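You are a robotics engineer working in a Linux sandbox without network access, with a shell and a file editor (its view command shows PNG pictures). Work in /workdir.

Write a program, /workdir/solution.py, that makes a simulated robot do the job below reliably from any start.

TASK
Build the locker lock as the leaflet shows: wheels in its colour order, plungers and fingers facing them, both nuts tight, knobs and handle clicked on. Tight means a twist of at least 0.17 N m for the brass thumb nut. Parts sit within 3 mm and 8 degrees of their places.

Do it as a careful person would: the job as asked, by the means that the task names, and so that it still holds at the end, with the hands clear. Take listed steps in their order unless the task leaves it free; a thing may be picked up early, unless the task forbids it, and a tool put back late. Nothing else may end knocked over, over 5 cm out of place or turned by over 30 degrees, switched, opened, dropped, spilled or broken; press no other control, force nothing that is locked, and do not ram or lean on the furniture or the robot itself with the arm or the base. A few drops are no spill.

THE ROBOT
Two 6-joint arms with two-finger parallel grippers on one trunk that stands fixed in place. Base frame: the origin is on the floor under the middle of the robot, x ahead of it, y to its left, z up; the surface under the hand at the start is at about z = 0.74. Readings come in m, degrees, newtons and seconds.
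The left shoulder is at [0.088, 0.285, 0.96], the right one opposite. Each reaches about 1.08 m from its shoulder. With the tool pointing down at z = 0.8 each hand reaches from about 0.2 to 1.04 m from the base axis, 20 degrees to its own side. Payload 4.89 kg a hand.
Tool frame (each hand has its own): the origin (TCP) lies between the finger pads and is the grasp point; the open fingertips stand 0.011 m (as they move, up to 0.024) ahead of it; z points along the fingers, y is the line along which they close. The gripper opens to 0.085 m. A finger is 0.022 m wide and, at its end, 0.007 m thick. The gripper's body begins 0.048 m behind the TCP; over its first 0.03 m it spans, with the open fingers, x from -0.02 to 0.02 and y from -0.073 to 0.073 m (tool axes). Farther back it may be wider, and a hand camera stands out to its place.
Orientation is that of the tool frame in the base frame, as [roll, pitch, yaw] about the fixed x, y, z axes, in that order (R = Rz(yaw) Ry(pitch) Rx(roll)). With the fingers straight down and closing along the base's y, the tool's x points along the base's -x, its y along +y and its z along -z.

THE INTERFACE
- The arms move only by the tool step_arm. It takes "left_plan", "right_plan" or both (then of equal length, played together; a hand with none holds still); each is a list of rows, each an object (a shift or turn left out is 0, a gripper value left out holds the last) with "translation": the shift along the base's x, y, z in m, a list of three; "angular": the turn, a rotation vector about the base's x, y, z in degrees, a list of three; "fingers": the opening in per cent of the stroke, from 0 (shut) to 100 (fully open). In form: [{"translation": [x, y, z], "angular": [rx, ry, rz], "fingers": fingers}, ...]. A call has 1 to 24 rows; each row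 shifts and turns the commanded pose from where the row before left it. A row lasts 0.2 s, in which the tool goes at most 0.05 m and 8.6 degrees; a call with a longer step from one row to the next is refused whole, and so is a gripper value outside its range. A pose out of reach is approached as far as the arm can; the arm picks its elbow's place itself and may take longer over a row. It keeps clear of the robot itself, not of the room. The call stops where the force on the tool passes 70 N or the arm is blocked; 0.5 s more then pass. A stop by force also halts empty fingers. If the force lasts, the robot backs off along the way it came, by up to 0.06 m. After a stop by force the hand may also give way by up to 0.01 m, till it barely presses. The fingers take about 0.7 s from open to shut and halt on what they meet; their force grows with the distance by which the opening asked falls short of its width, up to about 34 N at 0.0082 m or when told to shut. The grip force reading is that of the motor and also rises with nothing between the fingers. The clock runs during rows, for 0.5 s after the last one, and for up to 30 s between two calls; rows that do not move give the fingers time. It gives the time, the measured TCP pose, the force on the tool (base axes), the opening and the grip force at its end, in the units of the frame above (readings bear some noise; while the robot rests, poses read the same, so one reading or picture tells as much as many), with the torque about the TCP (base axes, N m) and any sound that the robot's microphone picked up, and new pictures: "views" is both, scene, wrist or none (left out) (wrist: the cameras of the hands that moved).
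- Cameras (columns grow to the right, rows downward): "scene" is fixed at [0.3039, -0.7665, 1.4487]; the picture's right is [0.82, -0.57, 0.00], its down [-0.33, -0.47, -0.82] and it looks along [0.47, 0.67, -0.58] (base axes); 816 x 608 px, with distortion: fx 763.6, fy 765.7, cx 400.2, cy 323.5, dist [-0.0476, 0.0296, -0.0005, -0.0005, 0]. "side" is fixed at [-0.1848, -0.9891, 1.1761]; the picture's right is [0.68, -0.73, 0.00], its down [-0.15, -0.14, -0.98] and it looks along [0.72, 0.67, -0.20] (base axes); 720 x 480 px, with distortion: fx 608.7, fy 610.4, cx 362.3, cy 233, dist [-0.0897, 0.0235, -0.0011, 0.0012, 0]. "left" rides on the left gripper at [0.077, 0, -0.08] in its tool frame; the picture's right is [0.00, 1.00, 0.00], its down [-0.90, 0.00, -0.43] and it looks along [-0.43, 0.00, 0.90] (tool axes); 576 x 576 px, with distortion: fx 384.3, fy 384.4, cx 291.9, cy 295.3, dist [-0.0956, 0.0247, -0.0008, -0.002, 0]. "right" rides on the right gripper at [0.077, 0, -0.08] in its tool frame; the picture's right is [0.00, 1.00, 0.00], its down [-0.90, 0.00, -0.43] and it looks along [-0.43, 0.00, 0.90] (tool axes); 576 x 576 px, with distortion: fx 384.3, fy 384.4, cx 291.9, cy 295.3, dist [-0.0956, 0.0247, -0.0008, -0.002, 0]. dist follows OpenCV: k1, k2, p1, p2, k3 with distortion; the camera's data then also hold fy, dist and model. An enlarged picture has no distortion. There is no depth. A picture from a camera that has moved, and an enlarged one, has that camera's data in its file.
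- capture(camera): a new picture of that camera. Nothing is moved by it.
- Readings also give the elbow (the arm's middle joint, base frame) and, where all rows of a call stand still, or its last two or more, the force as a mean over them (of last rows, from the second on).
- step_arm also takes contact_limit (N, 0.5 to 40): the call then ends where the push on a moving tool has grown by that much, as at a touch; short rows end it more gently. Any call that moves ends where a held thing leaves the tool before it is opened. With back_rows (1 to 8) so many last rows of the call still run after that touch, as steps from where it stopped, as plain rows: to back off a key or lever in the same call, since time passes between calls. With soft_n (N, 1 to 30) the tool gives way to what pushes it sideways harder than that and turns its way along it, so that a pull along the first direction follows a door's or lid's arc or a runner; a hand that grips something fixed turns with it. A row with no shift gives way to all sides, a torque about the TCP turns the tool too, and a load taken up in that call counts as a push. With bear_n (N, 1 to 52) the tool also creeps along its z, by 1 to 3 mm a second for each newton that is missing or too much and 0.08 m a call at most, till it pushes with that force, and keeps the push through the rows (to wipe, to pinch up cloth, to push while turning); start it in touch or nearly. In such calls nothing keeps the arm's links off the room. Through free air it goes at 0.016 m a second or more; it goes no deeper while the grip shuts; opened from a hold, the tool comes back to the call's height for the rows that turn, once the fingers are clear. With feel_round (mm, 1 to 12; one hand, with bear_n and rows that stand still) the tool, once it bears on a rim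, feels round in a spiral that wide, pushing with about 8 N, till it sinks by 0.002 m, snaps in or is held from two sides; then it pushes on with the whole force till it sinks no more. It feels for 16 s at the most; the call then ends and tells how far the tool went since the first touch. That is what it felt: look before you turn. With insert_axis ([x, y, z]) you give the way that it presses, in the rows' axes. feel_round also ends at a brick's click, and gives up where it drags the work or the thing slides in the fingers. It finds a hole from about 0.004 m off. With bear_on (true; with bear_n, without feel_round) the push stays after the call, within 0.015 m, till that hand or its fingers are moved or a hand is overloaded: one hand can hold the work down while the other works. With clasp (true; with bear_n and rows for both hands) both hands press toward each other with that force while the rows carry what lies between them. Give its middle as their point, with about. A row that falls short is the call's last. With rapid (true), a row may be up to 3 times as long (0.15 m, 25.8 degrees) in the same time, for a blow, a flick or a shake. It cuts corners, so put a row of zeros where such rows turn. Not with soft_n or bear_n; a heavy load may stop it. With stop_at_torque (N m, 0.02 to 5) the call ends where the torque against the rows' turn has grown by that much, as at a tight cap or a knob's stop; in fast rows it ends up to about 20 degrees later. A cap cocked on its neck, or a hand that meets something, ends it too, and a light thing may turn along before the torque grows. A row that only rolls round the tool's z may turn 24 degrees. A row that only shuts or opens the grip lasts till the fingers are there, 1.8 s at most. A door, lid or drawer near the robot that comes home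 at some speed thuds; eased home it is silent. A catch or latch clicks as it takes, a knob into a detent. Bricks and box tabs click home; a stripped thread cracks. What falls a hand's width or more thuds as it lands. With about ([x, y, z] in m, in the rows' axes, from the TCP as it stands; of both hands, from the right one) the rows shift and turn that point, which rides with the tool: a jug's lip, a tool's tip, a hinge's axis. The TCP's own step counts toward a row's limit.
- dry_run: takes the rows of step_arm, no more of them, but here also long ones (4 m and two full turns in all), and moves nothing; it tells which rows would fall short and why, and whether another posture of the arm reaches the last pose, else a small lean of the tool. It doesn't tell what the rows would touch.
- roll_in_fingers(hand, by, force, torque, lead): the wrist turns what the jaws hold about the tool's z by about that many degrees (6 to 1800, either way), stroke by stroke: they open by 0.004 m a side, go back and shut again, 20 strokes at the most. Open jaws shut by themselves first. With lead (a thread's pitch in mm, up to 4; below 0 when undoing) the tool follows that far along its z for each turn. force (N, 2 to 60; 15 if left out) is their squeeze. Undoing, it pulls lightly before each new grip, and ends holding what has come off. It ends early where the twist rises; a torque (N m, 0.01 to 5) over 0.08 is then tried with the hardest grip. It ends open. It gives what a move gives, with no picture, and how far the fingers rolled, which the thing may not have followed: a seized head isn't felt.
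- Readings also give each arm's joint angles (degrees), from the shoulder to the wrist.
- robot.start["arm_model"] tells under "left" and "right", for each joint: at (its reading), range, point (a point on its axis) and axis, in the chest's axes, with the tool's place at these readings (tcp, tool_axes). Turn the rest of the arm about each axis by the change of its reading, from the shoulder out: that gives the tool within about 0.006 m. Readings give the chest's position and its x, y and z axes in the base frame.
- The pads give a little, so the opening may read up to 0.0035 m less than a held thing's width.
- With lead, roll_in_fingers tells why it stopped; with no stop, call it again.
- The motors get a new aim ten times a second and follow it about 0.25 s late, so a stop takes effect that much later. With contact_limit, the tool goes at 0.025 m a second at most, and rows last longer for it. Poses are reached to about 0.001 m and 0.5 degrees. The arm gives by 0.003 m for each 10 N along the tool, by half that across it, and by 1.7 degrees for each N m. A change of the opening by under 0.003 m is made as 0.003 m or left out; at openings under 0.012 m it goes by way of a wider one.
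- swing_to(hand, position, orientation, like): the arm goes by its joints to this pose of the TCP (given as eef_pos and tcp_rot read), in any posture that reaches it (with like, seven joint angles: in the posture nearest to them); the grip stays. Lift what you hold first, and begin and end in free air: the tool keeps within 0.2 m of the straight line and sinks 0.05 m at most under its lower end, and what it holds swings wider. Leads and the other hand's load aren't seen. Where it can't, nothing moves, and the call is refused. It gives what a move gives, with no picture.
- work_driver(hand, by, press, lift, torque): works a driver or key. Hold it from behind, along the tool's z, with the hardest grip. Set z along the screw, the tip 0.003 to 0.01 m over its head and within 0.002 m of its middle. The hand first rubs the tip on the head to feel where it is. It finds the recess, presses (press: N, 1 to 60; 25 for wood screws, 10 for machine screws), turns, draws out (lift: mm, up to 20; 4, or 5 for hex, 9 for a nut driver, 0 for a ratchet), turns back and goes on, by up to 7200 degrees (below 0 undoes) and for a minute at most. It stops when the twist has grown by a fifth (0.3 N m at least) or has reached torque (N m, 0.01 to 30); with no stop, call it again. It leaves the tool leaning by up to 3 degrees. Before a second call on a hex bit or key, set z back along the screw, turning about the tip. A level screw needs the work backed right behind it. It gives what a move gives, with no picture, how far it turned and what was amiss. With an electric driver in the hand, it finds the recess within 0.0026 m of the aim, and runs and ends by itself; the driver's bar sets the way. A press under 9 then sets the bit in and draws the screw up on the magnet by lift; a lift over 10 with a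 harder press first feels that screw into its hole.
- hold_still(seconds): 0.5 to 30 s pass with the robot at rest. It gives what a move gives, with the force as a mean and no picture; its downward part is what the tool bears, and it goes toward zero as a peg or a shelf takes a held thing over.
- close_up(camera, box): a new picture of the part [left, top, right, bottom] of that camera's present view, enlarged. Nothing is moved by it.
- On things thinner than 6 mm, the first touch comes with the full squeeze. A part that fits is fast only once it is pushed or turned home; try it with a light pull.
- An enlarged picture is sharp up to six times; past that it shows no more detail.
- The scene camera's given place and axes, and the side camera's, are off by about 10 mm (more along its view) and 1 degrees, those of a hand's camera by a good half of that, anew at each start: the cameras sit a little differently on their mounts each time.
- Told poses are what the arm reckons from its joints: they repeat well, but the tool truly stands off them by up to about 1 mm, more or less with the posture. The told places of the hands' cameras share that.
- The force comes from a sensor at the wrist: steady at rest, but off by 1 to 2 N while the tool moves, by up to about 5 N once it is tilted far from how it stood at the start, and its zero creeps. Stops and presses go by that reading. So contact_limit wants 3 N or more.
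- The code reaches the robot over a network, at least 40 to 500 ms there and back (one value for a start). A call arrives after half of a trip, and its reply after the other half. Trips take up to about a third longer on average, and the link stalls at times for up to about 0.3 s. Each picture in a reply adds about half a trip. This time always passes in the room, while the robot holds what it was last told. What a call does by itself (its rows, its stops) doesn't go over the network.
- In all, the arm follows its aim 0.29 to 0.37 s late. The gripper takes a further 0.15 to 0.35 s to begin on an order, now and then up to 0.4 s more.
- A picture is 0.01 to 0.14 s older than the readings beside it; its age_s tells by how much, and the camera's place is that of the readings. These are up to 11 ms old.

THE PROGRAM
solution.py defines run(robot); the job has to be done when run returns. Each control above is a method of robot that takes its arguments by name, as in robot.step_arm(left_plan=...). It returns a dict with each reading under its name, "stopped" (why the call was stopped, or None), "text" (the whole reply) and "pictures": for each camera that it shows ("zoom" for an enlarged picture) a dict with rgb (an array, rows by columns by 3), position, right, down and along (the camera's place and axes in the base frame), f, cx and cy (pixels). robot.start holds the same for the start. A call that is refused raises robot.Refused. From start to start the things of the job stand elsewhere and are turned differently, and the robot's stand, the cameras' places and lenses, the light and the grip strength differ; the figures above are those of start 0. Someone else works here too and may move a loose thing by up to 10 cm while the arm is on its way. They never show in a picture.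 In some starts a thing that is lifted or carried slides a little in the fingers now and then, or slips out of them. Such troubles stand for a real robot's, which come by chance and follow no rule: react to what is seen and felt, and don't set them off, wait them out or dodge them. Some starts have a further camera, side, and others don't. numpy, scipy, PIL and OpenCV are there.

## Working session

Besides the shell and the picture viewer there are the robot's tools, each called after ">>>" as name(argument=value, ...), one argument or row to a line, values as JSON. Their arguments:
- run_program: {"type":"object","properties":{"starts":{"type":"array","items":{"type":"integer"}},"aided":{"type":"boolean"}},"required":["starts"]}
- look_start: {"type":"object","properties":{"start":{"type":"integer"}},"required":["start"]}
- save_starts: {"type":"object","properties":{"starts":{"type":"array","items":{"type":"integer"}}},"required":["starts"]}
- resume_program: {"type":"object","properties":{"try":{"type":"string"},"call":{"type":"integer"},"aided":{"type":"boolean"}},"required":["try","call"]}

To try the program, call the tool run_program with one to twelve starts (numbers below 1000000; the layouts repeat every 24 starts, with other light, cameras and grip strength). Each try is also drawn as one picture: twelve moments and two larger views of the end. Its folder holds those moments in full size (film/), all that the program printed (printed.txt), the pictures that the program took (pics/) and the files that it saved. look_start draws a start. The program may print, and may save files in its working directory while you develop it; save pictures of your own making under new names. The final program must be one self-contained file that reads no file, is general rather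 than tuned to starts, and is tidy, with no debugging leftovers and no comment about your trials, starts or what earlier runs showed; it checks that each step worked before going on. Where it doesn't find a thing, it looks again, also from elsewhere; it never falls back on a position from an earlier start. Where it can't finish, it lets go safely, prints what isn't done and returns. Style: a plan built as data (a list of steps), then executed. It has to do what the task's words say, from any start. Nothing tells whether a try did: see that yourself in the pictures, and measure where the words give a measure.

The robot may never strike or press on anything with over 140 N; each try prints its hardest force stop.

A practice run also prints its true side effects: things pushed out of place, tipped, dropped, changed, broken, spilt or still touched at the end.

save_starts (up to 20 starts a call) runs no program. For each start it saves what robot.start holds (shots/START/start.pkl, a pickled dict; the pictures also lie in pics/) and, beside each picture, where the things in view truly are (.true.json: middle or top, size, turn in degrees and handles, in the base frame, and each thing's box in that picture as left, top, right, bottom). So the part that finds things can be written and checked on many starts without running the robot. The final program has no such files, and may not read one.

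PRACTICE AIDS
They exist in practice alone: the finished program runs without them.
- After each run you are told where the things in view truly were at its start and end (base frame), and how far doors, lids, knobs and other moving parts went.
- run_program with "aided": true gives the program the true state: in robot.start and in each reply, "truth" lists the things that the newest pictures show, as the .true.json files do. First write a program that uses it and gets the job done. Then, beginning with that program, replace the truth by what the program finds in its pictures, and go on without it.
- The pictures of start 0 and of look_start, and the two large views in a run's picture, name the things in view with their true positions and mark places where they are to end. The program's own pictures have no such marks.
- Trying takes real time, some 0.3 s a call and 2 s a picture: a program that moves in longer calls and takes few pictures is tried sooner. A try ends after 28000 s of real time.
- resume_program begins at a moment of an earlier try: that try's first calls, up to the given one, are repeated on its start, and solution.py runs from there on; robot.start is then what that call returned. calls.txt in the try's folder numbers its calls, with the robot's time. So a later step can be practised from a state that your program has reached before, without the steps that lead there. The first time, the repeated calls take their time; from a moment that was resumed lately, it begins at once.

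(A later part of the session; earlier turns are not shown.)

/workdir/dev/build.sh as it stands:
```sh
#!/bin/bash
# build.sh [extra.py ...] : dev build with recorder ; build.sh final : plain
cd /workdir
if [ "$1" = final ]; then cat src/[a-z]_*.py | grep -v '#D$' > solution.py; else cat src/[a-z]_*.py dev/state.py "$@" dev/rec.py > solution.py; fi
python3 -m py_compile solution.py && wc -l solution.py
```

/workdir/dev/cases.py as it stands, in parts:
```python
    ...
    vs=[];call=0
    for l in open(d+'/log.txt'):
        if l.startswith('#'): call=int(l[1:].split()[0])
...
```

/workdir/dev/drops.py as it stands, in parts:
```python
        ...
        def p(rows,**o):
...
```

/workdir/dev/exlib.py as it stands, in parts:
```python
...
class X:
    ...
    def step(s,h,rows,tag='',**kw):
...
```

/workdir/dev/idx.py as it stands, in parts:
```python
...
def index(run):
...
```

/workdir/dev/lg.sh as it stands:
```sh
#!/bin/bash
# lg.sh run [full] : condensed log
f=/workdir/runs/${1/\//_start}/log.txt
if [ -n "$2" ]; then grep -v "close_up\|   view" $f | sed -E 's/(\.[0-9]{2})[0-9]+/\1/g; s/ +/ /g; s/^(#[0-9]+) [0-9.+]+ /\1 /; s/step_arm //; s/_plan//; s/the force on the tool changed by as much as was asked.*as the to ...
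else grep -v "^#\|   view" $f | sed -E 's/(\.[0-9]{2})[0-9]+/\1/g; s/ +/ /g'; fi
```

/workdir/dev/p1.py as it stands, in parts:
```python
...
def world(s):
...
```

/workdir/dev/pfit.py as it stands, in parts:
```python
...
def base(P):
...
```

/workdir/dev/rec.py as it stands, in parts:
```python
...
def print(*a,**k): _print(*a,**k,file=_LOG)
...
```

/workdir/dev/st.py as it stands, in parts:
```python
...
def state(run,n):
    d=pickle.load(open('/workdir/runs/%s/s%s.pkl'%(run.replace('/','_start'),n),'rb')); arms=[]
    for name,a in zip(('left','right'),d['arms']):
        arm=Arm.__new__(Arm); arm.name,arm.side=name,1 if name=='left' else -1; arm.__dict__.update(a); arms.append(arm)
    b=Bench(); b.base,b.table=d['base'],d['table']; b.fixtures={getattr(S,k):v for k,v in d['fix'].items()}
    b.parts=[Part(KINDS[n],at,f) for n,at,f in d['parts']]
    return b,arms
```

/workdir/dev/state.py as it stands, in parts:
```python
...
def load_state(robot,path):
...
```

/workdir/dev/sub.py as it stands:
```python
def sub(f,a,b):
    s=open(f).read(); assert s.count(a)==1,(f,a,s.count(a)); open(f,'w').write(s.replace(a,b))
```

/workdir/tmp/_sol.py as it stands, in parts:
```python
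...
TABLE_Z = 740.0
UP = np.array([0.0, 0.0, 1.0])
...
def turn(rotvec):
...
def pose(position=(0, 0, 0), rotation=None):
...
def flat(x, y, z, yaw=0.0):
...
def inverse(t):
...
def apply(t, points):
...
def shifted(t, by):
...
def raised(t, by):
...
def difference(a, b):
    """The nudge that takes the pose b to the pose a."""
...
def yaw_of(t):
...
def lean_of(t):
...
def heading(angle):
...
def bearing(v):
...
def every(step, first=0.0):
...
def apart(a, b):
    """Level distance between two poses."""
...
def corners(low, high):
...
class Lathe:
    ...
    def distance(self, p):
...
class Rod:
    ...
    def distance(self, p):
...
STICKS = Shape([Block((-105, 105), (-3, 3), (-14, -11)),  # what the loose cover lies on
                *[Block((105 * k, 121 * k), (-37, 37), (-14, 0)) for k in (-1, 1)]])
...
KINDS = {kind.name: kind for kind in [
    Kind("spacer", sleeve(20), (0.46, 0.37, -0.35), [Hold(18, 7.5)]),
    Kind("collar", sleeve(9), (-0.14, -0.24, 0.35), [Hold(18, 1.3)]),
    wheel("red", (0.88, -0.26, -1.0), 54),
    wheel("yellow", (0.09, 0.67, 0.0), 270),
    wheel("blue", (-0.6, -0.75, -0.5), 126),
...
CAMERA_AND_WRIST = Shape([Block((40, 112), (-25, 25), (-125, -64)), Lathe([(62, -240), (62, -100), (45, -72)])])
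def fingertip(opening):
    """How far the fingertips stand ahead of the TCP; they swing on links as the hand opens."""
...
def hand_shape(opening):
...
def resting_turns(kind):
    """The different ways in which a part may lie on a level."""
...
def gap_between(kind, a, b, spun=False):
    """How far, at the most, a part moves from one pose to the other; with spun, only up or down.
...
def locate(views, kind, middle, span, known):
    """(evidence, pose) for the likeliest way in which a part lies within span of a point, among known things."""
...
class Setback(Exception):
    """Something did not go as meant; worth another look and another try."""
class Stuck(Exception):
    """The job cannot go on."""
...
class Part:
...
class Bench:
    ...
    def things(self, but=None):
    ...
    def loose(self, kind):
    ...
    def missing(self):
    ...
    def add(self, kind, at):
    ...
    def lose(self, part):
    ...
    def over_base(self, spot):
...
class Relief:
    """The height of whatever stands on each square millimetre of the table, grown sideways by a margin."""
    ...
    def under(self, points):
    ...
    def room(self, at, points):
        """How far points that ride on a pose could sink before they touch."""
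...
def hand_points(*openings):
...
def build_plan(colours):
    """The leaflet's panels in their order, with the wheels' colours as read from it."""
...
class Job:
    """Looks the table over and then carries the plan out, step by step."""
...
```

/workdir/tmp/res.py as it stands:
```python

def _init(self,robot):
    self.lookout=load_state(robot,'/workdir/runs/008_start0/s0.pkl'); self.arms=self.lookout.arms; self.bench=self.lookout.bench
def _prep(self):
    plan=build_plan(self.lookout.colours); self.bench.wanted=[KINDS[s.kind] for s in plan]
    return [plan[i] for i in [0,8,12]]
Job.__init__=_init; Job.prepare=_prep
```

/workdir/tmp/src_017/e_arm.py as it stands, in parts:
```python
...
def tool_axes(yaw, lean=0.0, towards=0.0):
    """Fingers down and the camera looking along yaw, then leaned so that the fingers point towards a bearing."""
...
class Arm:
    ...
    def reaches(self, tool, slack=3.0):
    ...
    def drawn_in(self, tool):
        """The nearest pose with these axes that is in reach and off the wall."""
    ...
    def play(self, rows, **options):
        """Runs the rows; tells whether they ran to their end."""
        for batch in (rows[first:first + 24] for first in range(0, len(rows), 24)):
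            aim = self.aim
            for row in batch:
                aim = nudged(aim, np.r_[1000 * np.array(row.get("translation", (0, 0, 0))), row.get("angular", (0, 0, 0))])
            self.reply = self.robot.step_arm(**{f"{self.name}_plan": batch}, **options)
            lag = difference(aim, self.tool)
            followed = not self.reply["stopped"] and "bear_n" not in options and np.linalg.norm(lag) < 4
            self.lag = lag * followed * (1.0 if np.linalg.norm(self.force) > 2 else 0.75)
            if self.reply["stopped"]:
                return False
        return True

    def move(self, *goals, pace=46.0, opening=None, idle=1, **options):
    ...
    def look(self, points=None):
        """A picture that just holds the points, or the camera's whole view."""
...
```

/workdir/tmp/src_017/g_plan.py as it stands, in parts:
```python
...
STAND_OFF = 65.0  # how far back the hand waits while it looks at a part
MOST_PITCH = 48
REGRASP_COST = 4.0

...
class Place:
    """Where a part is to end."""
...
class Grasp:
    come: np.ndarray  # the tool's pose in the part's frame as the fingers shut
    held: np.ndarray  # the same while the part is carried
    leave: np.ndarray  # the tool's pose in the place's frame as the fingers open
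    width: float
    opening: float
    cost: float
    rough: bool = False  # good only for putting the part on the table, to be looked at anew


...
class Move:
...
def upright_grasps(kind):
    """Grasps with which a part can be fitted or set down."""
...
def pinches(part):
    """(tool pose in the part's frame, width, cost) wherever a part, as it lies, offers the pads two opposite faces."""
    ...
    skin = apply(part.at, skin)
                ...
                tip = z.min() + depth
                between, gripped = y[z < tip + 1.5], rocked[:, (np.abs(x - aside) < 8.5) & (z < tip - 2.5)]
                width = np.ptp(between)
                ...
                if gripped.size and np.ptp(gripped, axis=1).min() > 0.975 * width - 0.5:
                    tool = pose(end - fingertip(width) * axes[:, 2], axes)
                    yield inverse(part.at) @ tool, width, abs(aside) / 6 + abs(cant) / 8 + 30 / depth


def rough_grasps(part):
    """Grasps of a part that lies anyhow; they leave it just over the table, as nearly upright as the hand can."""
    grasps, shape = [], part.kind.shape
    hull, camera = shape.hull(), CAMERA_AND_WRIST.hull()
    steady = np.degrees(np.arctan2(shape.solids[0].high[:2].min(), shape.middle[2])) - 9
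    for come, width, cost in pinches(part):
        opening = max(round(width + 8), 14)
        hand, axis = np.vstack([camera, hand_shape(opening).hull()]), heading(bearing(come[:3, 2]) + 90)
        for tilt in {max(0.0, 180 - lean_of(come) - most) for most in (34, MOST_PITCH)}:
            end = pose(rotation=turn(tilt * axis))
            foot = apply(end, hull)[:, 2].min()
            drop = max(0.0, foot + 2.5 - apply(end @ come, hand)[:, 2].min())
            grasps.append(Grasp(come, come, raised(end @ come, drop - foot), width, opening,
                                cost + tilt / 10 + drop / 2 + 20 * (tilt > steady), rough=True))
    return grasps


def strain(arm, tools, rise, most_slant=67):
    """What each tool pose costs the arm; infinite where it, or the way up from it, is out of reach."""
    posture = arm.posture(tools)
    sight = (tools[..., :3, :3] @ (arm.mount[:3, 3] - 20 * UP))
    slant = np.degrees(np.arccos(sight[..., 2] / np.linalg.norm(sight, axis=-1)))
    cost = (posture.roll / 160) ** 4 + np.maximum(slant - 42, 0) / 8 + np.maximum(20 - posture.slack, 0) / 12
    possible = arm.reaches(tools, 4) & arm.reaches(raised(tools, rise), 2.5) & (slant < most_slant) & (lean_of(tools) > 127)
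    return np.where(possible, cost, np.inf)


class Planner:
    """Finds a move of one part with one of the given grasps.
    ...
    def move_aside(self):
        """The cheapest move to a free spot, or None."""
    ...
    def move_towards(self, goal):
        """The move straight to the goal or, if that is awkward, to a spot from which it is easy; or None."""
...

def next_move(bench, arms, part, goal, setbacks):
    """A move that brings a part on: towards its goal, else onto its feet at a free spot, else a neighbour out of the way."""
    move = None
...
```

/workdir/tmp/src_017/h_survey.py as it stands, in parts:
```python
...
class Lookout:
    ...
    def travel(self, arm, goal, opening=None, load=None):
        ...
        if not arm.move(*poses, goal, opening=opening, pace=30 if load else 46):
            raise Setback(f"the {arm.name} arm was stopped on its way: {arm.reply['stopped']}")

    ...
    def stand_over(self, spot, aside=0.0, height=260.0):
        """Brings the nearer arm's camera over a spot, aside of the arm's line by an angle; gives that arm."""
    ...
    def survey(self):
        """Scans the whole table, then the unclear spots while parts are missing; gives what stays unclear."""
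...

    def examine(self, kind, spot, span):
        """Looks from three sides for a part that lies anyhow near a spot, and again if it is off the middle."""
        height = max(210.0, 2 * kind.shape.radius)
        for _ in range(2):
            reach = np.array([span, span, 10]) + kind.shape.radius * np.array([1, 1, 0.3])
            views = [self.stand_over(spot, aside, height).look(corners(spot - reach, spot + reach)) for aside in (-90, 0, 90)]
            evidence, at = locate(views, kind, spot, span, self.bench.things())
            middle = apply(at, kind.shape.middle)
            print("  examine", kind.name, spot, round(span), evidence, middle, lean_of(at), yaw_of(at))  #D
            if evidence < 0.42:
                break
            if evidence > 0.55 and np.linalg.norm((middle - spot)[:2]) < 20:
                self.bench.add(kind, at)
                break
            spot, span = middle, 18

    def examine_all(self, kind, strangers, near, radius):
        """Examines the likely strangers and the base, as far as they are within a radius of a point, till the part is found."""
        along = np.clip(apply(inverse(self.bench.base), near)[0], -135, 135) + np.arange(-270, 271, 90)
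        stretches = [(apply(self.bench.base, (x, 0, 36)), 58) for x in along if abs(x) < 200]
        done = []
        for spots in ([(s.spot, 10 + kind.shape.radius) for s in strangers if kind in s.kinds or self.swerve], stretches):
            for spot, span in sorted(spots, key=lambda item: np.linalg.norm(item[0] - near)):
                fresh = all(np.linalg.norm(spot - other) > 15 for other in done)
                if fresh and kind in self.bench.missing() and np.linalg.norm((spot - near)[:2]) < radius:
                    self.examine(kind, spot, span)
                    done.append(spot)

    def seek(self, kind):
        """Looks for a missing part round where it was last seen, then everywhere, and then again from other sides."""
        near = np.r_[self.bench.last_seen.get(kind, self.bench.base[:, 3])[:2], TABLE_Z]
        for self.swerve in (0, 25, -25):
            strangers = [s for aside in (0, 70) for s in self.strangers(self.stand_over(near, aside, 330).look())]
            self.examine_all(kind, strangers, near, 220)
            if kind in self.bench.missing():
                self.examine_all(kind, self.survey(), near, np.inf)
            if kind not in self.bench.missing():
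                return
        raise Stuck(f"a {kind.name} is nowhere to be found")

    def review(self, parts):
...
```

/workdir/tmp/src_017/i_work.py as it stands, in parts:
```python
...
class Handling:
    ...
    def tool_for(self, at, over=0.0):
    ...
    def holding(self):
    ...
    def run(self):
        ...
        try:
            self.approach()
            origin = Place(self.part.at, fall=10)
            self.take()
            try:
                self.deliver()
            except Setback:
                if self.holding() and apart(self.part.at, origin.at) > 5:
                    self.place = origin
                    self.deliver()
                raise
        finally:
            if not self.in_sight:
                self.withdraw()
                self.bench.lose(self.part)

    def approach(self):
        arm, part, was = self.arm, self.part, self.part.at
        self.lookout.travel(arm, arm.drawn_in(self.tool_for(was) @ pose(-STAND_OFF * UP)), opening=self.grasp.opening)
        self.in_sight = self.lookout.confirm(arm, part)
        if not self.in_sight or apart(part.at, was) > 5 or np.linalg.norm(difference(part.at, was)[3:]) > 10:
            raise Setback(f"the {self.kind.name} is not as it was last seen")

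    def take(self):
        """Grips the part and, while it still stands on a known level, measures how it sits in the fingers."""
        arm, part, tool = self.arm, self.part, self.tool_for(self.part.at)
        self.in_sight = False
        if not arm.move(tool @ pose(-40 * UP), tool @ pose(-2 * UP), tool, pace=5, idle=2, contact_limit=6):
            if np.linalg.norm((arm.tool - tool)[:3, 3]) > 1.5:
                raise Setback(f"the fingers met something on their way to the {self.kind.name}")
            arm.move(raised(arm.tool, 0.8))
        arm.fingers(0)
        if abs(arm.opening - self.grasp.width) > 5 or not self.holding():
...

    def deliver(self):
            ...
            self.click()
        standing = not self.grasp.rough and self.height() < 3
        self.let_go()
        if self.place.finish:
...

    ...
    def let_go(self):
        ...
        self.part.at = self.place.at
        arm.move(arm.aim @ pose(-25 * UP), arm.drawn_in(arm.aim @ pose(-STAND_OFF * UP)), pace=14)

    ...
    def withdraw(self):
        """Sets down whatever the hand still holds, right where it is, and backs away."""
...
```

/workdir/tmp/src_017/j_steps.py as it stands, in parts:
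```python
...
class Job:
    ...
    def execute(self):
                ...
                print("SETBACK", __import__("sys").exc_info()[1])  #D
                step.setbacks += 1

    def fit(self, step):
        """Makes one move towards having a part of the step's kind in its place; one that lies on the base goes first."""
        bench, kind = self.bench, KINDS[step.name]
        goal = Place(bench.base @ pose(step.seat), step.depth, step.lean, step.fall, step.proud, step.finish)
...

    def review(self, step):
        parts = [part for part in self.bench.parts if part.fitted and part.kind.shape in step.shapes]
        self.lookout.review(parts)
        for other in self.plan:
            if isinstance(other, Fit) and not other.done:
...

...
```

```bash
cd /workdir; cat > tmp/e4.py <<'E'
import sys,re; sys.path.insert(0,'dev')
from sub import sub
f='src/g_plan.py'
s=open(f).read()
a=s.index('def rough_grasps('); b=s.index('def strain(')
s=s[:a]+'''def rough_grasps(part):
    """Grasps of a part that lies anyhow; they leave it upright or, where the hand cannot, on some other face."""
    grasps, kind = [], part.kind
    hull, camera = kind.shape.hull(), CAMERA_AND_WRIST.hull()
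    rests, steady = kind.shape.rests()
    leans = np.minimum(lean_of(rests), 180 - lean_of(rests) * kind.reversible)
    as_it_is = np.array([gap_between(kind, rest, pose(rotation=part.at[:3, :3]), spun=True) < 4 for rest in rests])
    to_come = (leans > 1) * (12 + 12 * as_it_is) + leans / 10
    for come, width, cost in pinches(part):
        opening = max(round(width + 8), 14)
        hand = apply(come, np.vstack([camera, hand_shape(opening).hull()]))
        for most in (36, 42, MOST_PITCH):
            tilts = np.maximum(180 - lean_of(rests @ come) - most, 0)
            costs = to_come + 3 * tilts / steady + 30 * (tilts > 0.75 * steady)
            best = costs.argmin()
            end = pose(rotation=turn(tilts[best] * heading(bearing((rests[best] @ come)[:3, 2]) + 90))) @ rests[best]
            foot = apply(end, hull)[:, 2].min()
            drop = max(0.0, foot + 2 - apply(end, hand)[:, 2].min())
            grasps.append(Grasp(come, come, raised(end @ come, drop - foot), width, opening, cost + costs[best] + drop / 2, True))
    return grasps


'''+s[b:]
a=s.index('def next_move(')
s=s[:a]+'''def drag_clear(bench, arms, part, setbacks):
    """The move that frees the sides of a part best by sliding it under the shut fingertips, or None."""
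    skin = apply(part.at, part.kind.shape.skin(4))
    aside = np.linalg.norm((skin - part.middle)[:, :2], axis=1)
    tight, roomy = (Relief(bench.things(but=part), margin) for margin in (0, 16))

    def rubs(shift):
        return (tight.under(skin + shift) > skin[:, 2] + 2).sum()

    def cost(shift):
        return (roomy.under(skin[aside < 40] + shift) > TABLE_Z).mean() + np.linalg.norm(shift) / 2000

    shifts = [length * heading(a) for length in (20, 40, 80, 150) for a in every(15, 5 * setbacks % 15)]
    shift = min((s for s in shifts if max(rubs(t * s) for t in np.arange(1, 21) / 20) <= rubs(0) + 2), key=cost, default=None)
    top = np.r_[part.middle[:2], skin[aside < 12, 2].max() + fingertip(0)]
    tools = [pose(top, tool_axes(yaw)) for yaw in every(15)]
    options = [(strain(arm, tool, 30) + strain(arm, shifted(tool, shift), 30), arm, inverse(part.at) @ tool)
               for arm in arms for tool in tools if shift is not None and tight.room(tool, hand_points(0)) > 1]
    effort, arm, come = min(options, key=lambda option: option[0], default=(np.inf, None, None))
    return Move(effort, part, arm, Grasp(come, come, come, 0, 0, 0, True), Place(shifted(part.at, shift))) if effort < np.inf else None


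def next_move(bench, arms, part, goal, setbacks):
    """A move that brings a part on: towards its goal, else to a free spot, else a neighbour away, else a drag."""
    def towards():
        return lean_of(part.at) < 45 and Planner(bench, arms, part, upright_grasps(part.kind), setbacks).move_towards(goal)

    def aside(which=part):
        grasps = rough_grasps(which)
        return grasps and Planner(bench, arms, which, grasps, setbacks).move_aside()

    neighbours = [p for p in bench.parts if p is not part and not p.fitted and p.distance(part.middle) < 40]
    means = [aside, towards] if setbacks > 1 and bench.over_base(part.middle) else [towards, aside]
    means += [functools.partial(aside, p) for p in sorted(neighbours, key=lambda p: p.distance(part.middle))]
    return next(filter(None, (plan() for plan in means)), None) or drag_clear(bench, arms, part, setbacks)
'''
open(f,'w').write(s)
sub(f,"& (z < tip - 2.5)]","& (z < tip - 4.5)]")
sub(f,'''                    tool = pose(end - fingertip(width) * axes[:, 2], axes)
                    yield inverse(part.at) @ tool, width, abs(aside) / 6 + abs(cant) / 8 + 30 / depth
''','''                    tool = pose(end - fingertip(width) * axes[:, 2], axes)
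                    if CAMERA_AND_WRIST.distance(apply(inverse(tool), skin)).min() > 0:
                        yield inverse(part.at) @ tool, width, abs(aside) / 6 + abs(cant) / 8 + 30 / depth
''')
sub(f,'''    possible = arm.reaches(tools, 4) & arm.reaches(raised(tools, rise), 2.5) & (slant < most_slant) & (lean_of(tools) > 127)
    return np.where(possible, cost, np.inf)''','''    reached = arm.reaches(tools, 4) & arm.reaches(raised(tools, rise), 2.5) & arm.reaches(tools @ pose(-RUN_IN * UP), 1)
    return np.where(reached & (slant < most_slant) & (lean_of(tools) > 127), cost, np.inf)''')
sub(f,"or the way up from it, is","or the way up or back from it, is")
sub(f,"MOST_PITCH = 48\n","RUN_IN = 25.0  # how far it comes straight along the fingers\nMOST_PITCH = 48\n")
sub(f,"    width: float\n","    width: float  # 0 where the shut fingertips only press on the part\n")
f='src/i_work.py'
sub(f,'''            self.approach()
            origin = Place(self.part.at, fall=10)
            self.take()
            try:
                self.deliver()
            except Setback:
                if self.holding() and apart(self.part.at, origin.at) > 5:
                    self.place = origin
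                    self.deliver()
                raise
        finally:
            if not self.in_sight:
                self.withdraw()
                self.bench.lose(self.part)
''','''            self.approach()
            if self.grasp.width:
                self.transfer()
            else:
                self.drag()
        finally:
            if not self.in_sight:
                self.withdraw()
                self.bench.lose(self.part)

    def transfer(self):
        """Takes the part to its place, or back if that goes wrong."""
        origin = Place(self.part.at, fall=10)
        self.take()
        try:
            self.deliver()
        except Setback:
            if self.holding() and apart(self.part.at, origin.at) > 5:
                self.place, self.grasp = origin, replace(self.grasp, rough=True)
                self.deliver()
            raise

    def drag(self):
        arm, tool = self.arm, self.tool_for(self.part.at)
        self.in_sight = False
        arm.move(raised(tool, RUN_IN), raised(tool, -8), pace=5, contact_limit=4)
        if abs((arm.tool - tool)[2, 3]) > 5:
            raise Setback(f"the top of the {self.kind.name} is not felt where it was seen")
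        arm.move(shifted(arm.tool, (self.place.at - self.part.at)[:3, 3]), pace=5, bear_n=5)
        print("  dragged", difference(arm.tool, tool), arm.force)  #D
''')
sub(f,"if not arm.move(tool @ pose(-40 * UP), tool @ pose(-2 * UP), tool, pace=5, idle=2, contact_limit=6):",
 "if not arm.move(*(arm.drawn_in(tool @ pose(-back * UP)) for back in (40, RUN_IN, 2, 0)), pace=5, idle=2, contact_limit=6):")
sub(f,"arm.move(arm.aim @ pose(-25 * UP),","arm.move(arm.aim @ pose(-RUN_IN * UP),")
sub(f,"        standing = not self.grasp.rough and self.height() < 3\n","""        tall = np.ptp(apply(self.place.at, self.shape.hull())[:, 2]) > 80  # a search from above would knock it over
        standing = (tall or not self.grasp.rough) and self.height() < 3
""")
f='src/e_arm.py'
sub(f,'''            if self.reply["stopped"]:
                return False''','''            if self.reply["stopped"] or np.linalg.norm(lag[:3]) > 12:
                return False''')
f='src/h_survey.py'
s=open(f).read()
a=s.index('    def examine(self'); b=s.index('    def review(self')
s=s[:a]+'''    def examine(self, kind, spot, span):
        """(evidence, pose) for a part that lies anyhow near a spot, from three sides; unless that is plain, twice."""
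        height, found = max(210.0, 2 * kind.shape.radius), (0.0, None)
        for _ in range(2):
            reach = np.array([span, span, 10]) + kind.shape.radius * np.array([1, 1, 0.3])
            views = [self.stand_over(spot, aside, height).look(corners(spot - reach, spot + reach)) for aside in (-90, 0, 90)]
            evidence, at = locate(views, kind, spot, span, self.bench.things())
            middle = apply(at, kind.shape.middle)
            print("  examine", kind.name, spot, round(span), evidence, middle, lean_of(at), yaw_of(at))  #D
            found = max((found[0] - 0.1, found[1]), (evidence, at), key=lambda item: item[0])
            if evidence < 0.4 or (evidence > 0.8 and np.linalg.norm((middle - spot)[:2]) < 20):
                break
            spot, span = middle, 18
        return found

    def haunts(self, kind):
        """(spot, span) wherever a missing part may be: round where it was last seen, then anywhere on the table or the base."""
        near = np.r_[self.bench.last_seen.get(kind, self.bench.base[:, 3])[:2], TABLE_Z]
        along = np.clip(apply(inverse(self.bench.base), near)[0], -135, 135) + np.arange(-270, 271, 90)
        stretches = [(apply(self.bench.base, (x, 0, 36)), 58) for x in along if abs(x) < 200]

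        def between(spots, least, most):
            ranked = sorted(spots, key=lambda item: np.linalg.norm(item[0] - near))
            return [item for item in ranked if least <= np.linalg.norm(item[0] - near) < most]

        def likely(strangers):
            return [(s.spot, 10 + kind.shape.radius) for s in strangers if kind in s.kinds or self.swerve]

        strangers = [s for aside in (0, 70) for s in self.strangers(self.stand_over(near, aside, 330).look())]
        yield from between(likely(strangers), 0, 220) + between(stretches, 0, 220)
        yield from between(likely(self.survey()), 0, np.inf) + between(stretches, 220, np.inf)

    def seek(self, kind):
        """Finds a missing part: the first plain sighting counts, else the best fair one, else it looks from other sides."""
        for self.swerve in (0, 25, -25):
            best, done = (0.46, None), []
            for spot, span in self.haunts(kind):
                if kind in self.bench.missing() and all(np.linalg.norm(spot - other) > 15 for other in done):
                    best = max(best, self.examine(kind, spot, span), key=lambda item: item[0])
                    done.append(spot)
                if best[0] > 0.58:
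                    break
            if kind in self.bench.missing() and best[1] is not None:
                self.bench.add(kind, best[1])
                return
            if kind not in self.bench.missing():
                return
        raise Stuck(f"a {kind.name} is nowhere to be found")

'''+s[b:]
open(f,'w').write(s)
sub(f,'''was stopped on its way: {arm.reply['stopped']}")''','''did not get where it was sent")''')
f='src/j_steps.py'
sub(f,'''                step.setbacks += 1
''','''                step.setbacks += 1
                for before, after in zip(self.plan, self.plan[1:]):
                    if after is step and isinstance(before, Review):
                        before.done, before.tries = False, 0
''')
sub(f,'''        parts = [part for part in self.bench.parts if part.fitted and part.kind.shape in step.shapes]
        self.lookout.review(parts)
''','''        """Looks the step's parts over, unless a loose part lies on them."""
        for kind in self.bench.missing():
            self.lookout.seek(kind)
        parts = [part for part in self.bench.parts if part.fitted and part.kind.shape in step.shapes]
        if all(part.fitted or not self.bench.over_base(part.middle) for part in self.bench.parts):
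            self.lookout.review(parts)
''')
E
python3 tmp/e4.py; cat dev/res.sh; cat dev/p1.py; cat dev/resume*.py 2>/dev/null | head -40
```

```text
#!/bin/bash
# res.sh run n "steps python list" [extra.py]: build a resume program from runs/<run>/s<n>.pkl (state BEFORE plan step n)
cd /workdir
f=/workdir/runs/${1/\//_start}/s$2.pkl
cat > tmp/res.py <<PY

def _init(self,robot):
    self.lookout=load_state(robot,'$f'); self.arms=self.lookout.arms; self.bench=self.lookout.bench
def _prep(self):
    plan=build_plan(self.lookout.colours); self.bench.wanted=[KINDS[s.name] for s in plan if isinstance(s,Fit)]
    self.plan=[plan[i] for i in $3]
Job.__init__=_init; Job.prepare=_prep
PY
dev/build.sh tmp/res.py $4; python3 -c "import pickle;print('call',pickle.load(open('$f','rb'))['call'])"
from common import *
import time,types
BASEY={11:130,3:130,13:-21,12:90,7:-10,8:10,21:-30,22:-35}
def world(s):
    rob=types.SimpleNamespace(start=pickle.load(open('/workdir/shots/%d/start.pkl'%s,'rb')))
    arms=[Arm(rob,'left'),Arm(rob,'right')]
    b=Bench(); b.base=flat(850,BASEY.get(s,30),740,-90); b.fixtures={BASE:b.base,LEAFLET_STAND:b.base@flat(0,235,0)}
    arms[0].wall=b.base@flat(-612,0,0,90)
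    for T in truth(s):
        k=[k for k in KINDS.values() if all(w in T['name'] for w in k.name.split())][0]
        c=np.array(T['centre'])*1000
        b.parts.append(Part(k,flat(c[0],c[1],T['foot_top_z'][0]*1000,T['yaw'])@pose(-k.shape.middle*(1,1,0))))
        if k.name=='cover': b.fixtures[STICKS]=b.parts[-1].at
    return b,arms
def desc(m):
    g=m.grasp.come; sk=yaw_of(g@inverse(m.grasp.held)); cant=np.degrees(np.arcsin(g[2,1])); 
    return '%s%.0f%s'%(m.arm.name[0],180-lean_of(g),('c%.0f'%abs(cant) if abs(cant)>1 else '')+('s%.0f'%sk if abs(sk)>1 else '')+('@%.0f'%apply(m.grasp.held,(0,0,15))[0] if m.part.kind.shape.radius>50 else '')+'R'*m.grasp.rough)
if __name__=='__main__':
  for s in map(int,sys.argv[1:]):
    b,arms=world(s); t=time.time(); line=[]
    for st in build_plan(['red','yellow','blue']):
        k=KINDS[st.kind]
        if not b.loose(k): continue
        p=b.loose(k)[0]; goal=Place(b.base@pose(st.seat),st.depth,st.lean,st.fall,st.proud,st.finish); d=[]
        for n in range(3):
            m=next_move(b,arms,p,goal,0)
            if m is None: d.append('FAIL%s'%p.at[:2,3]); break
            d.append(desc(m)); p.at=m.place.at
            if m.place.finish: break
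        p.at=goal.at;p.fitted=True
        if len(d)>1 or len(d[0])>3 or k.name in ('cover','fence'): line.append(k.name.split()[-1][:3]+':'+'>'.join(d))
    print(s,' '.join(line),'%.0fs'%(time.time()-t),flush=True)
```

```bash
cd /workdir; python3 - <<'E'
import sys; sys.path.insert(0,'dev')
from sub import sub
sub('src/h_survey.py','''                self.bench.add(kind, best[1])
                return
            if kind not in self.bench.missing():
                return
''','''                self.bench.add(kind, best[1])
            if self.bench.loose(kind):
                return
''')
sub('dev/p1.py',"        k=KINDS[st.kind]\n","        if not isinstance(st,Fit): continue\n        k=KINDS[st.name]\n")
E
cat > dev/p2.py <<'E'
from p1 import *
plan={s.name:s for s in build_plan(['red','yellow','blue']) if isinstance(s,Fit)}
rng=np.random.default_rng(int(os.environ.get('SEED',0)))
for name in sys.argv[1:]:
    k=[k for k in KINDS.values() if name in k.name][0]; st=plan[k.name]
    for rest in resting_turns(k)[1:]:
        b,arms=world(0); b.parts=[]; t=time.time()
        at=pose((rng.uniform(620,740),rng.uniform(-200,300),0),turn(rng.uniform(0,360)*UP)@rest) if rng.random()<0.5 else pose((rng.uniform(850,1000),rng.uniform(-450,-350),0),turn(rng.uniform(0,360)*UP)@rest)
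        at=raised(at,740-apply(at,k.shape.hull())[:,2].min()); p=Part(k,at); b.parts=[p]; b.fixtures.pop(STICKS,None)
        goal=Place(b.base@pose(st.seat),st.depth,st.lean,st.fall,st.proud,st.finish); d=['%s %d/%d at %s:'%(name,round(lean_of(at)),bearing(at[2,:3]),at[:2,3].round())]
        for n in range(5):
            m=next_move(b,arms,p,goal,0)
            if m is None: d.append('FAIL'); break
            if not m.grasp.rough: d.append('ok'); break
            e=m.place.at; rs=k.shape.rests()[0]; i=np.argmax(rs[:,2,:3]@e[2,:3]); up=e[:3,:3]@rs[i][2,:3]
            tilt=np.degrees(np.arccos(min(1,up[2]))); drop=apply(e,k.shape.hull())[:,2].min()-740
            at=pose(e[:3,3],turn(tilt*heading(bearing(up)-90))@e[:3,:3]); 
            d.append('[c%.0f w%.0f pick%.0f tilt%.0f drop%.0f]->%d/%d'%(m.cost,m.grasp.width,180-lean_of(p.at@m.grasp.come),tilt,drop,round(lean_of(at)),bearing(at[2,:3])))
            if k.reversible and lean_of(at)>170: at=flat(*at[:3,3])
            p.at=raised(at,740-apply(at,k.shape.hull())[:,2].min())
            if lean_of(at)<1: p.at=flat(*at[:2,3],740,yaw_of(at))
        print(' '.join(d),'%.0fs'%(time.time()-t),flush=True)
E
export OMP_NUM_THREADS=1; cd dev; (timeout 560 python3 p2.py spacer collar red spring nut knob > ../tmp/o1.txt 2>&1 &  timeout 560 python3 p2.py fence handle cam cover > ../tmp/o2.txt 2>&1; wait); cat ../tmp/o1.txt ../tmp/o2.txt
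```

```text
spacer 90/172 at [ 890. -446.]: [c7 w18 pick18 tilt24 drop0]->180/177 ok 2s
collar 90/172 at [ 987. -389.]: [c7 w18 pick18 tilt36 drop2]->0/10 ok 2s
red 115/-172 at [ 990. -368.]: [c33 w38 pick18 tilt0 drop0]->180/-27 [c26 w38 pick50 tilt0 drop0]->115/-172 [c6 w38 pick18 tilt50 drop0]->0/-165 ok 21s
red 180/0 at [ 855. -377.]: [c27 w38 pick50 tilt0 drop0]->115/-172 [c6 w38 pick18 tilt50 drop0]->0/132 ok 18s
spring 45/90 at [ 931. -420.]: [c4 w16 pick0 tilt0 drop0]->0/86 ok 2s
spring 90/180 at [635. 135.]: [c10 w12 pick50 tilt0 drop0]->0/43 ok 3s
spring 90/141 at [ 908. -350.]: [c16 w25 pick42 tilt13 drop14]->0/-174 ok 2s
spring 90/-90 at [ 948. -381.]: [c9 w16 pick42 tilt12 drop0]->0/113 ok 2s
spring 90/38 at [707.  63.]: [c16 w25 pick50 tilt15 drop17]->0/-98 ok 1s
spring 90/0 at [727. 267.]: [c10 w12 pick50 tilt4 drop0]->0/-178 ok 3s
spring 146/90 at [ 898. -391.]: [c33 w16 pick0 tilt0 drop1]->180/31 [c28 w16 pick18 tilt30 drop1]->90/-90 [c10 w16 pick42 tilt12 drop-0]->0/-46 ok 7s
spring 180/0 at [727. -86.]: [c28 w16 pick18 tilt30 drop1]->90/-90 [c9 w16 pick42 tilt12 drop0]->0/79 ok 5s
nut 90/172 at [720. 194.]: [c5 w24 pick0 tilt42 drop-0]->180/-130 ok 3s
knob 90/172 at [ 859. -416.]: [c5 w26 pick18 tilt24 drop0]->0/148 ok 3s
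knob 180/0 at [716. -85.]: [c28 w26 pick50 tilt0 drop0]->90/129 [c7 w26 pick32 tilt22 drop0]->0/106 ok 11s
fence 57/-90 at [ 890. -446.]: [c13 w20 pick0 tilt21 drop11]->0/172 ok 2s
fence 90/180 at [ 987. -389.]: [c6 w26 pick50 tilt12 drop0]->0/27 ok 3s
fence 90/90 at [ 990. -368.]: [c38 w14 pick0 tilt0 drop0]->90/90 [c28 w14 pick42 tilt0 drop0]->90/0 [c4 w16 pick18 tilt24 drop0]->0/-171 ok 5s
fence 90/0 at [ 855. -377.]: [c4 w16 pick18 tilt24 drop0]->0/166 ok 3s
fence 180/0 at [ 931. -420.]: [c28 w16 pick50 tilt0 drop0]->90/180 [c5 w26 pick50 tilt12 drop0]->0/16 ok 4s
handle 49/100 at [635. 135.]: [c1 w23 pick50 tilt0 drop0]->0/-79 ok 2s
handle 49/-100 at [ 908. -350.]: [c2 w14 pick0 tilt1 drop0]->0/78 ok 2s
handle 90/-90 at [ 948. -381.]: [c5 w13 pick18 tilt24 drop0]->0/75 ok 7s
handle 90/90 at [707.  63.]: [c6 w13 pick18 tilt24 drop0]->0/-95 ok 7s
handle 110/0 at [727. 267.]: [c10 w51 pick50 tilt20 drop0]->0/-30 ok 2s
handle 111/180 at [ 898. -391.]: [c10 w49 pick50 tilt25 drop0]->0/0 ok 2s
handle 180/-180 at [727. -86.]: [c27 w49 pick0 tilt22 drop0]->110/0 [c9 w49 pick50 tilt24 drop0]->0/-98 ok 8s
cam 90/-174 at [720. 194.]: [c5 w39 pick18 tilt45 drop-0]->90/-174 [c5 w39 pick18 tilt45 drop-0]->90/-174 [c5 w39 pick18 tilt45 drop-0]->90/-174 [c5 w39 pick18 tilt45 drop-0]->90/-174 [c5 w39 pick18 tilt45 drop0]->90/-174 8s
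cam 90/-5 at [ 859. -416.]: [c5 w39 pick18 tilt45 drop0]->90/-5 [c5 w39 pick18 tilt45 drop0]->90/-5 [c5 w39 pick18 tilt45 drop0]->90/-5 [c5 w39 pick18 tilt45 drop0]->90/-5 [c5 w39 pick18 tilt45 drop0]->90/-5 9s
cam 101/-174 at [716. -85.]: [c8 w14 pick18 tilt35 drop0]->0/-165 ok 2s
cam 101/-5 at [ 644. -155.]: [c6 w42 pick50 tilt49 drop0]->0/62 ok 2s
cam 146/-115 at [ 701. -100.]: [c9 w27 pick50 tilt48 drop0]->0/21 ok 3s
cam 147/-90 at [633. 115.]: [c9 w27 pick50 tilt50 drop0]->0/44 ok 3s
cover 90/-90 at [735.  50.]: [c4 w6 pick0 tilt36 drop0]->90/-90 [c4 w6 pick0 tilt36 drop0]->90/-90 [c4 w6 pick0 tilt36 drop0]->90/-90 [c4 w6 pick0 tilt36 drop0]->90/-90 [c4 w6 pick0 tilt36 drop0]->90/-90 10s
cover 90/90 at [ 999. -355.]: [c6 w6 pick18 tilt40 drop-0]->90/90 [c4 w6 pick0 tilt36 drop-0]->90/90 [c4 w6 pick0 tilt36 drop0]->90/90 [c4 w6 pick0 tilt36 drop0]->90/90 [c4 w6 pick0 tilt36 drop0]->90/90 10s
cover 180/0 at [ 925. -397.]: [c0 w0 pick0 tilt0 drop0]->180/0 [c0 w0 pick0 tilt0 drop0]->180/0 [c0 w0 pick0 tilt0 drop0]->180/0 [c0 w0 pick0 tilt0 drop0]->180/0 [c0 w0 pick0 tilt0 drop0]->180/0 3s
```

```bash
cd /workdir; python3 - <<'E'
import sys; sys.path.insert(0,'dev')
from sub import sub
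f='src/g_plan.py'
sub(f,"(12 + 12 * as_it_is) + leans / 10","(12 + 12 * (as_it_is | (leans > lean_of(part.at) + 10))) + leans / 10")
sub(f,"3 * tilts / steady","5 * tilts / steady")
sub(f,'''    shift = min((s for s in shifts if max(rubs(t * s) for t in np.arange(1, 21) / 20) <= rubs(0) + 2), key=cost, default=None)
''','''    shifts = [s for s in sorted(shifts, key=cost) if cost(s) < cost(0)]
    shift = next((s for s in shifts if all(rubs(t * s) <= rubs(0) + 2 for t in np.arange(1, 21) / 20)), None)
''')
E
cat > dev/res2.py <<'E'
# res2.py run:state:i,j,k ... : one resume program for several tries (chosen by the clock)
import sys,re,pickle,subprocess
table={}
for a in sys.argv[1:]:
    if a.endswith('.py'): continue
    run,st,idx=a.split(':'); d='/workdir/runs/'+run.replace('/','_start'); f=d+'/s%s.pkl'%st
    call=pickle.load(open(f,'rb'))['call']; t=None
    for l in open(d+'/log.txt'):
        m=re.match(r'#(\d+) .* t=([\d.]+)',l)
        if m and int(m.group(1))<=call: t=float(m.group(2))
    table[t]=(f,eval('[%s]'%idx)); print(run,'call',call,t)
open('/workdir/tmp/res.py','w').write('''
_TABLE=%r
def _init(self,robot):
    t=robot.hold_still(seconds=0.5)['clock']
    f,self._idx=_TABLE[min(_TABLE,key=lambda k:abs(k-t))]
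    self.lookout=load_state(robot,f); robot.n+=1; self.arms=self.lookout.arms; self.bench=self.lookout.bench
def _prep(self):
    plan=build_plan(self.lookout.colours); self.bench.wanted=[KINDS[s.name] for s in plan if isinstance(s,Fit)]
    for s in plan:
        if isinstance(s,Fit):
            s.part=next((p for p in self.bench.parts if p.fitted and p.kind is KINDS[s.name] and apart(p.at,self.bench.base@pose(s.seat))<5),None)
    self.plan=[s for i,s in enumerate(plan) if i in self._idx or (isinstance(s,Fit) and s.done)]
Job.__init__=_init; Job.prepare=_prep
'''%table)
subprocess.run(['/workdir/dev/build.sh','tmp/res.py']+[a for a in sys.argv[1:] if a.endswith('.py')])
E
python3 dev/res2.py 017/23:12x:12 017/13:12x:12 017/15:14x:14 017/17:14x:13,14 017/20:12x:12 017/18:4x:4 017/16:18x:18 017/19:9x:9,10; ls runs/017_start18/*.pkl runs/017_start16/s1[89]*
```

```text
2085 solution.py
017/23 call 584 1442.0
017/13 call 546 1277.0
017/15 call 660 1972.0
017/17 call 641 1420.8
017/20 call 675 1728.4
017/18 call 275 621.1
017/16 call 1896 5357.0
017/19 call 486 1151.1
runs/017_start16/s18.pkl
runs/017_start16/s18x.pkl
runs/017_start18/s0.pkl
runs/017_start18/s1.pkl
runs/017_start18/s2.pkl
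runs/017_start18/s3.pkl
runs/017_start18/s4.pkl
runs/017_start18/s4x.pkl
```

>>> resume_program(
  try="017_start13",
  call=546,
  aided=true,
)

```text
start 13: the program ran to its end; ended at 1492 s after 80 calls; force stops 0; side effects: none; picture: runs/018_start13/film.png
truly, at the start (base frame, m): white collar middle [0.874, 0.221, 0.744], turned 167.0 degrees; red code wheel middle [0.94, 0.218, 0.755], turned 101.0 degrees; green click spring middle [0.974, 0.159, 0.749], turned -143.0 degrees; white collar middle [0.703, 0.098, 0.744], turned -178.0 degrees; yellow code wheel middle [0.735, 0.424, 0.755], turned 131.0 degrees; green click spring middle [0.926, 0.446, 0.749], turned -97.0 degrees; white collar middle [0.935, 0.353, 0.744], turned 17.0 degrees; blue code wheel middle [0.709, 0.155, 0.755], turned 58.0 degrees; green click spring middle [0.968, 0.46, 0.749], turned 101.0 degrees; brass fence bar middle [1.021, 0.37, 0.747], turned -99.0 degrees; steel latch cam middle [0.633, -0.02, 0.76], turned -95.0 degrees; orange spacer middle [0.742, -0.116, 0.75], turned 24.0 degrees; orange spacer middle [0.765, -0.281, 0.75], turned 118.0 degrees; teal lock cover middle [0.976, -0.197, 0.757], turned -89.0 degrees; black number knob middle [1.094, -0.273, 0.75], turned 81.0 degrees; black number knob middle [0.562, -0.219, 0.75], turned -22.0 degrees
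truly, at the end (base frame, m): white collar middle [0.85, 0.077, 0.766], turned 152.0 degrees; red code wheel middle [0.85, 0.078, 0.786], turned -90.0 degrees; green click spring middle [0.88, 0.078, 0.771], turned -89.0 degrees; white collar middle [0.85, 0.016, 0.766], turned -171.0 degrees; yellow code wheel middle [0.85, 0.015, 0.786], turned -89.0 degrees; green click spring middle [0.881, -0.046, 0.771], turned -90.0 degrees; white collar middle [0.85, -0.046, 0.766], turned -7.0 degrees; blue code wheel middle [0.85, -0.046, 0.786], turned -90.0 degrees; green click spring middle [0.881, 0.015, 0.771], turned -90.0 degrees; brass fence bar middle [0.82, 0.015, 0.769], turned -90.0 degrees; steel latch cam middle [0.875, -0.112, 0.782], turned -90.0 degrees; orange spacer middle [0.85, 0.127, 0.772], turned 39.0 degrees; orange spacer middle [0.85, -0.168, 0.772], turned 88.0 degrees; teal lock cover middle [0.976, -0.197, 0.757], turned -89.0 degrees; black number knob middle [1.094, -0.273, 0.75], turned 81.0 degrees; black number knob middle [0.562, -0.219, 0.75], turned -22.0 degrees
```

```bash
cd /workdir; dev/lg.sh 018/13 | grep -v "^ try\|patch" | cut -c1-150;  dev/lg.sh 018/13 f | grep "bear_n" | cut -c1-250
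```

```text
 examine fence [768.4 -13.33 750. ] 103 0.91 [770. -13.94 747. ] 0.0 -90.16
MOVE fence right 1.98e-06 None 0.0 0 rough
 confirm fence 0.95 [0.1 0.34 0. 0. 0. 0.09] False
 dragged [-12.65 -13.31 0.02 0.23 -0.46 0.11] [3.3 1.7 4.5]
 examine fence [762.25 -20.88 750. ] 103 0.92 [764.53 -21.05 747. ] 0.0 -90.94
MOVE fence left 14.57 None 11.64 26.0 
 confirm fence 0.96 [ 0.63 -0.12 0. 0. 0. -0.06] False
SETBACK the fingers met something on their way to the fence
 examine fence [762.34 -20.6 750. ] 103 0.91 [764.66 -21.12 747. ] 0.0 -90.93
MOVE fence left 14.62 None 14.99 26.0 
 confirm fence 0.96 [ 0.16 -0.13 0. 0. 0. -0.13] False
 held 16.29 inf 0.74
 slid 0.92 [ 0.28 -0.01 -7.97 -0.13 0.01 -0.06]
 held 16.29 0.92 0.94
 aimed [-0.12 -0.18 21.88 -0.03 -0.09 -0.19]
 lowered [ 0.04 -0.22 0.01 0.07 -0.19 -0.19] [-0.5 0. -0.6] 0
 confirm fence 0.92 [-0.29 -0.73 0. 0. 0. -0.08] False
MOVE fence right 2.04 seat 0.0 26.0 
 confirm fence 0.90 [-0.84 0.17 0. 0. 0. 0.06] False
 taken 16.0 0.91 [ 0.13 -0.32 0. 0. 0. -0.1 ] False
 held 16.0 0.91 0.86
 base [-0.65 -0.1 ] 0.85
 aimed [ 0.56 0.31 17.75 -0.06 0.01 -0.16]
 lowered [ 0.76 0.21 0.05 -0.06 0.01 -0.16] [0.8 0.6 1.2] 0
 left [ 0.32 -0.73 0. 0. 0. -0.08] 0.88
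#563 {right: 6 bear_n: 5} t=1330.0 [757.7 -26.5 778.1] [179.9 0.5 -164.8] F[3.3 1.7 4.5] M[0.06 0.2 -0.03] w0.0/29.0 
```

>>> resume_program(
  try="017_start23",
  call=584,
  aided=true,
)

```text
start 23: the program ran to its end; ended at 1644 s after 75 calls; force stops 0; side effects: none; picture: runs/019_start23/film.png
truly, at the start (base frame, m): white collar middle [0.763, 0.157, 0.744], turned -142.0 degrees; red code wheel middle [1.013, 0.426, 0.755], turned 120.0 degrees; green click spring middle [0.658, 0.02, 0.749], turned -75.0 degrees; white collar middle [0.666, 0.183, 0.744], turned 113.0 degrees; yellow code wheel middle [0.831, 0.298, 0.755], turned -124.0 degrees; green click spring middle [1.017, 0.374, 0.749], turned 75.0 degrees; white collar middle [0.652, 0.327, 0.744], turned 77.0 degrees; blue code wheel middle [0.889, 0.38, 0.755], turned 44.0 degrees; green click spring middle [0.627, 0.127, 0.749], turned -142.0 degrees; brass fence bar middle [0.986, 0.16, 0.747], turned 114.0 degrees; steel latch cam middle [0.707, 0.024, 0.76], turned -7.0 degrees; orange spacer middle [0.773, -0.398, 0.75], turned 135.0 degrees; orange spacer middle [0.658, -0.158, 0.75], turned 138.0 degrees; teal lock cover middle [0.995, -0.194, 0.757], turned -87.0 degrees; black number knob middle [0.755, -0.287, 0.75], turned 107.0 degrees; black number knob middle [0.755, -0.154, 0.75], turned -149.0 degrees
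truly, at the end (base frame, m): white collar middle [0.85, 0.065, 0.766], turned 79.0 degrees; red code wheel middle [0.851, 0.128, 0.786], turned -90.0 degrees; green click spring middle [0.881, 0.127, 0.771], turned -89.0 degrees; white collar middle [0.85, 0.128, 0.766], turned 112.0 degrees; yellow code wheel middle [0.85, 0.065, 0.786], turned -89.0 degrees; green click spring middle [0.881, 0.004, 0.771], turned -90.0 degrees; white collar middle [0.85, 0.004, 0.766], turned 61.0 degrees; blue code wheel middle [0.85, 0.004, 0.786], turned -89.0 degrees; green click spring middle [0.881, 0.066, 0.771], turned -90.0 degrees; brass fence bar middle [0.819, 0.066, 0.769], turned -90.0 degrees; steel latch cam middle [0.875, -0.062, 0.782], turned -90.0 degrees; orange spacer middle [0.85, -0.119, 0.772], turned -143.0 degrees; orange spacer middle [0.85, 0.178, 0.772], turned 152.0 degrees; teal lock cover middle [0.995, -0.194, 0.757], turned -87.0 degrees; black number knob middle [0.755, -0.287, 0.75], turned 107.0 degrees; black number knob middle [0.755, -0.154, 0.75], turned -149.0 degrees
```

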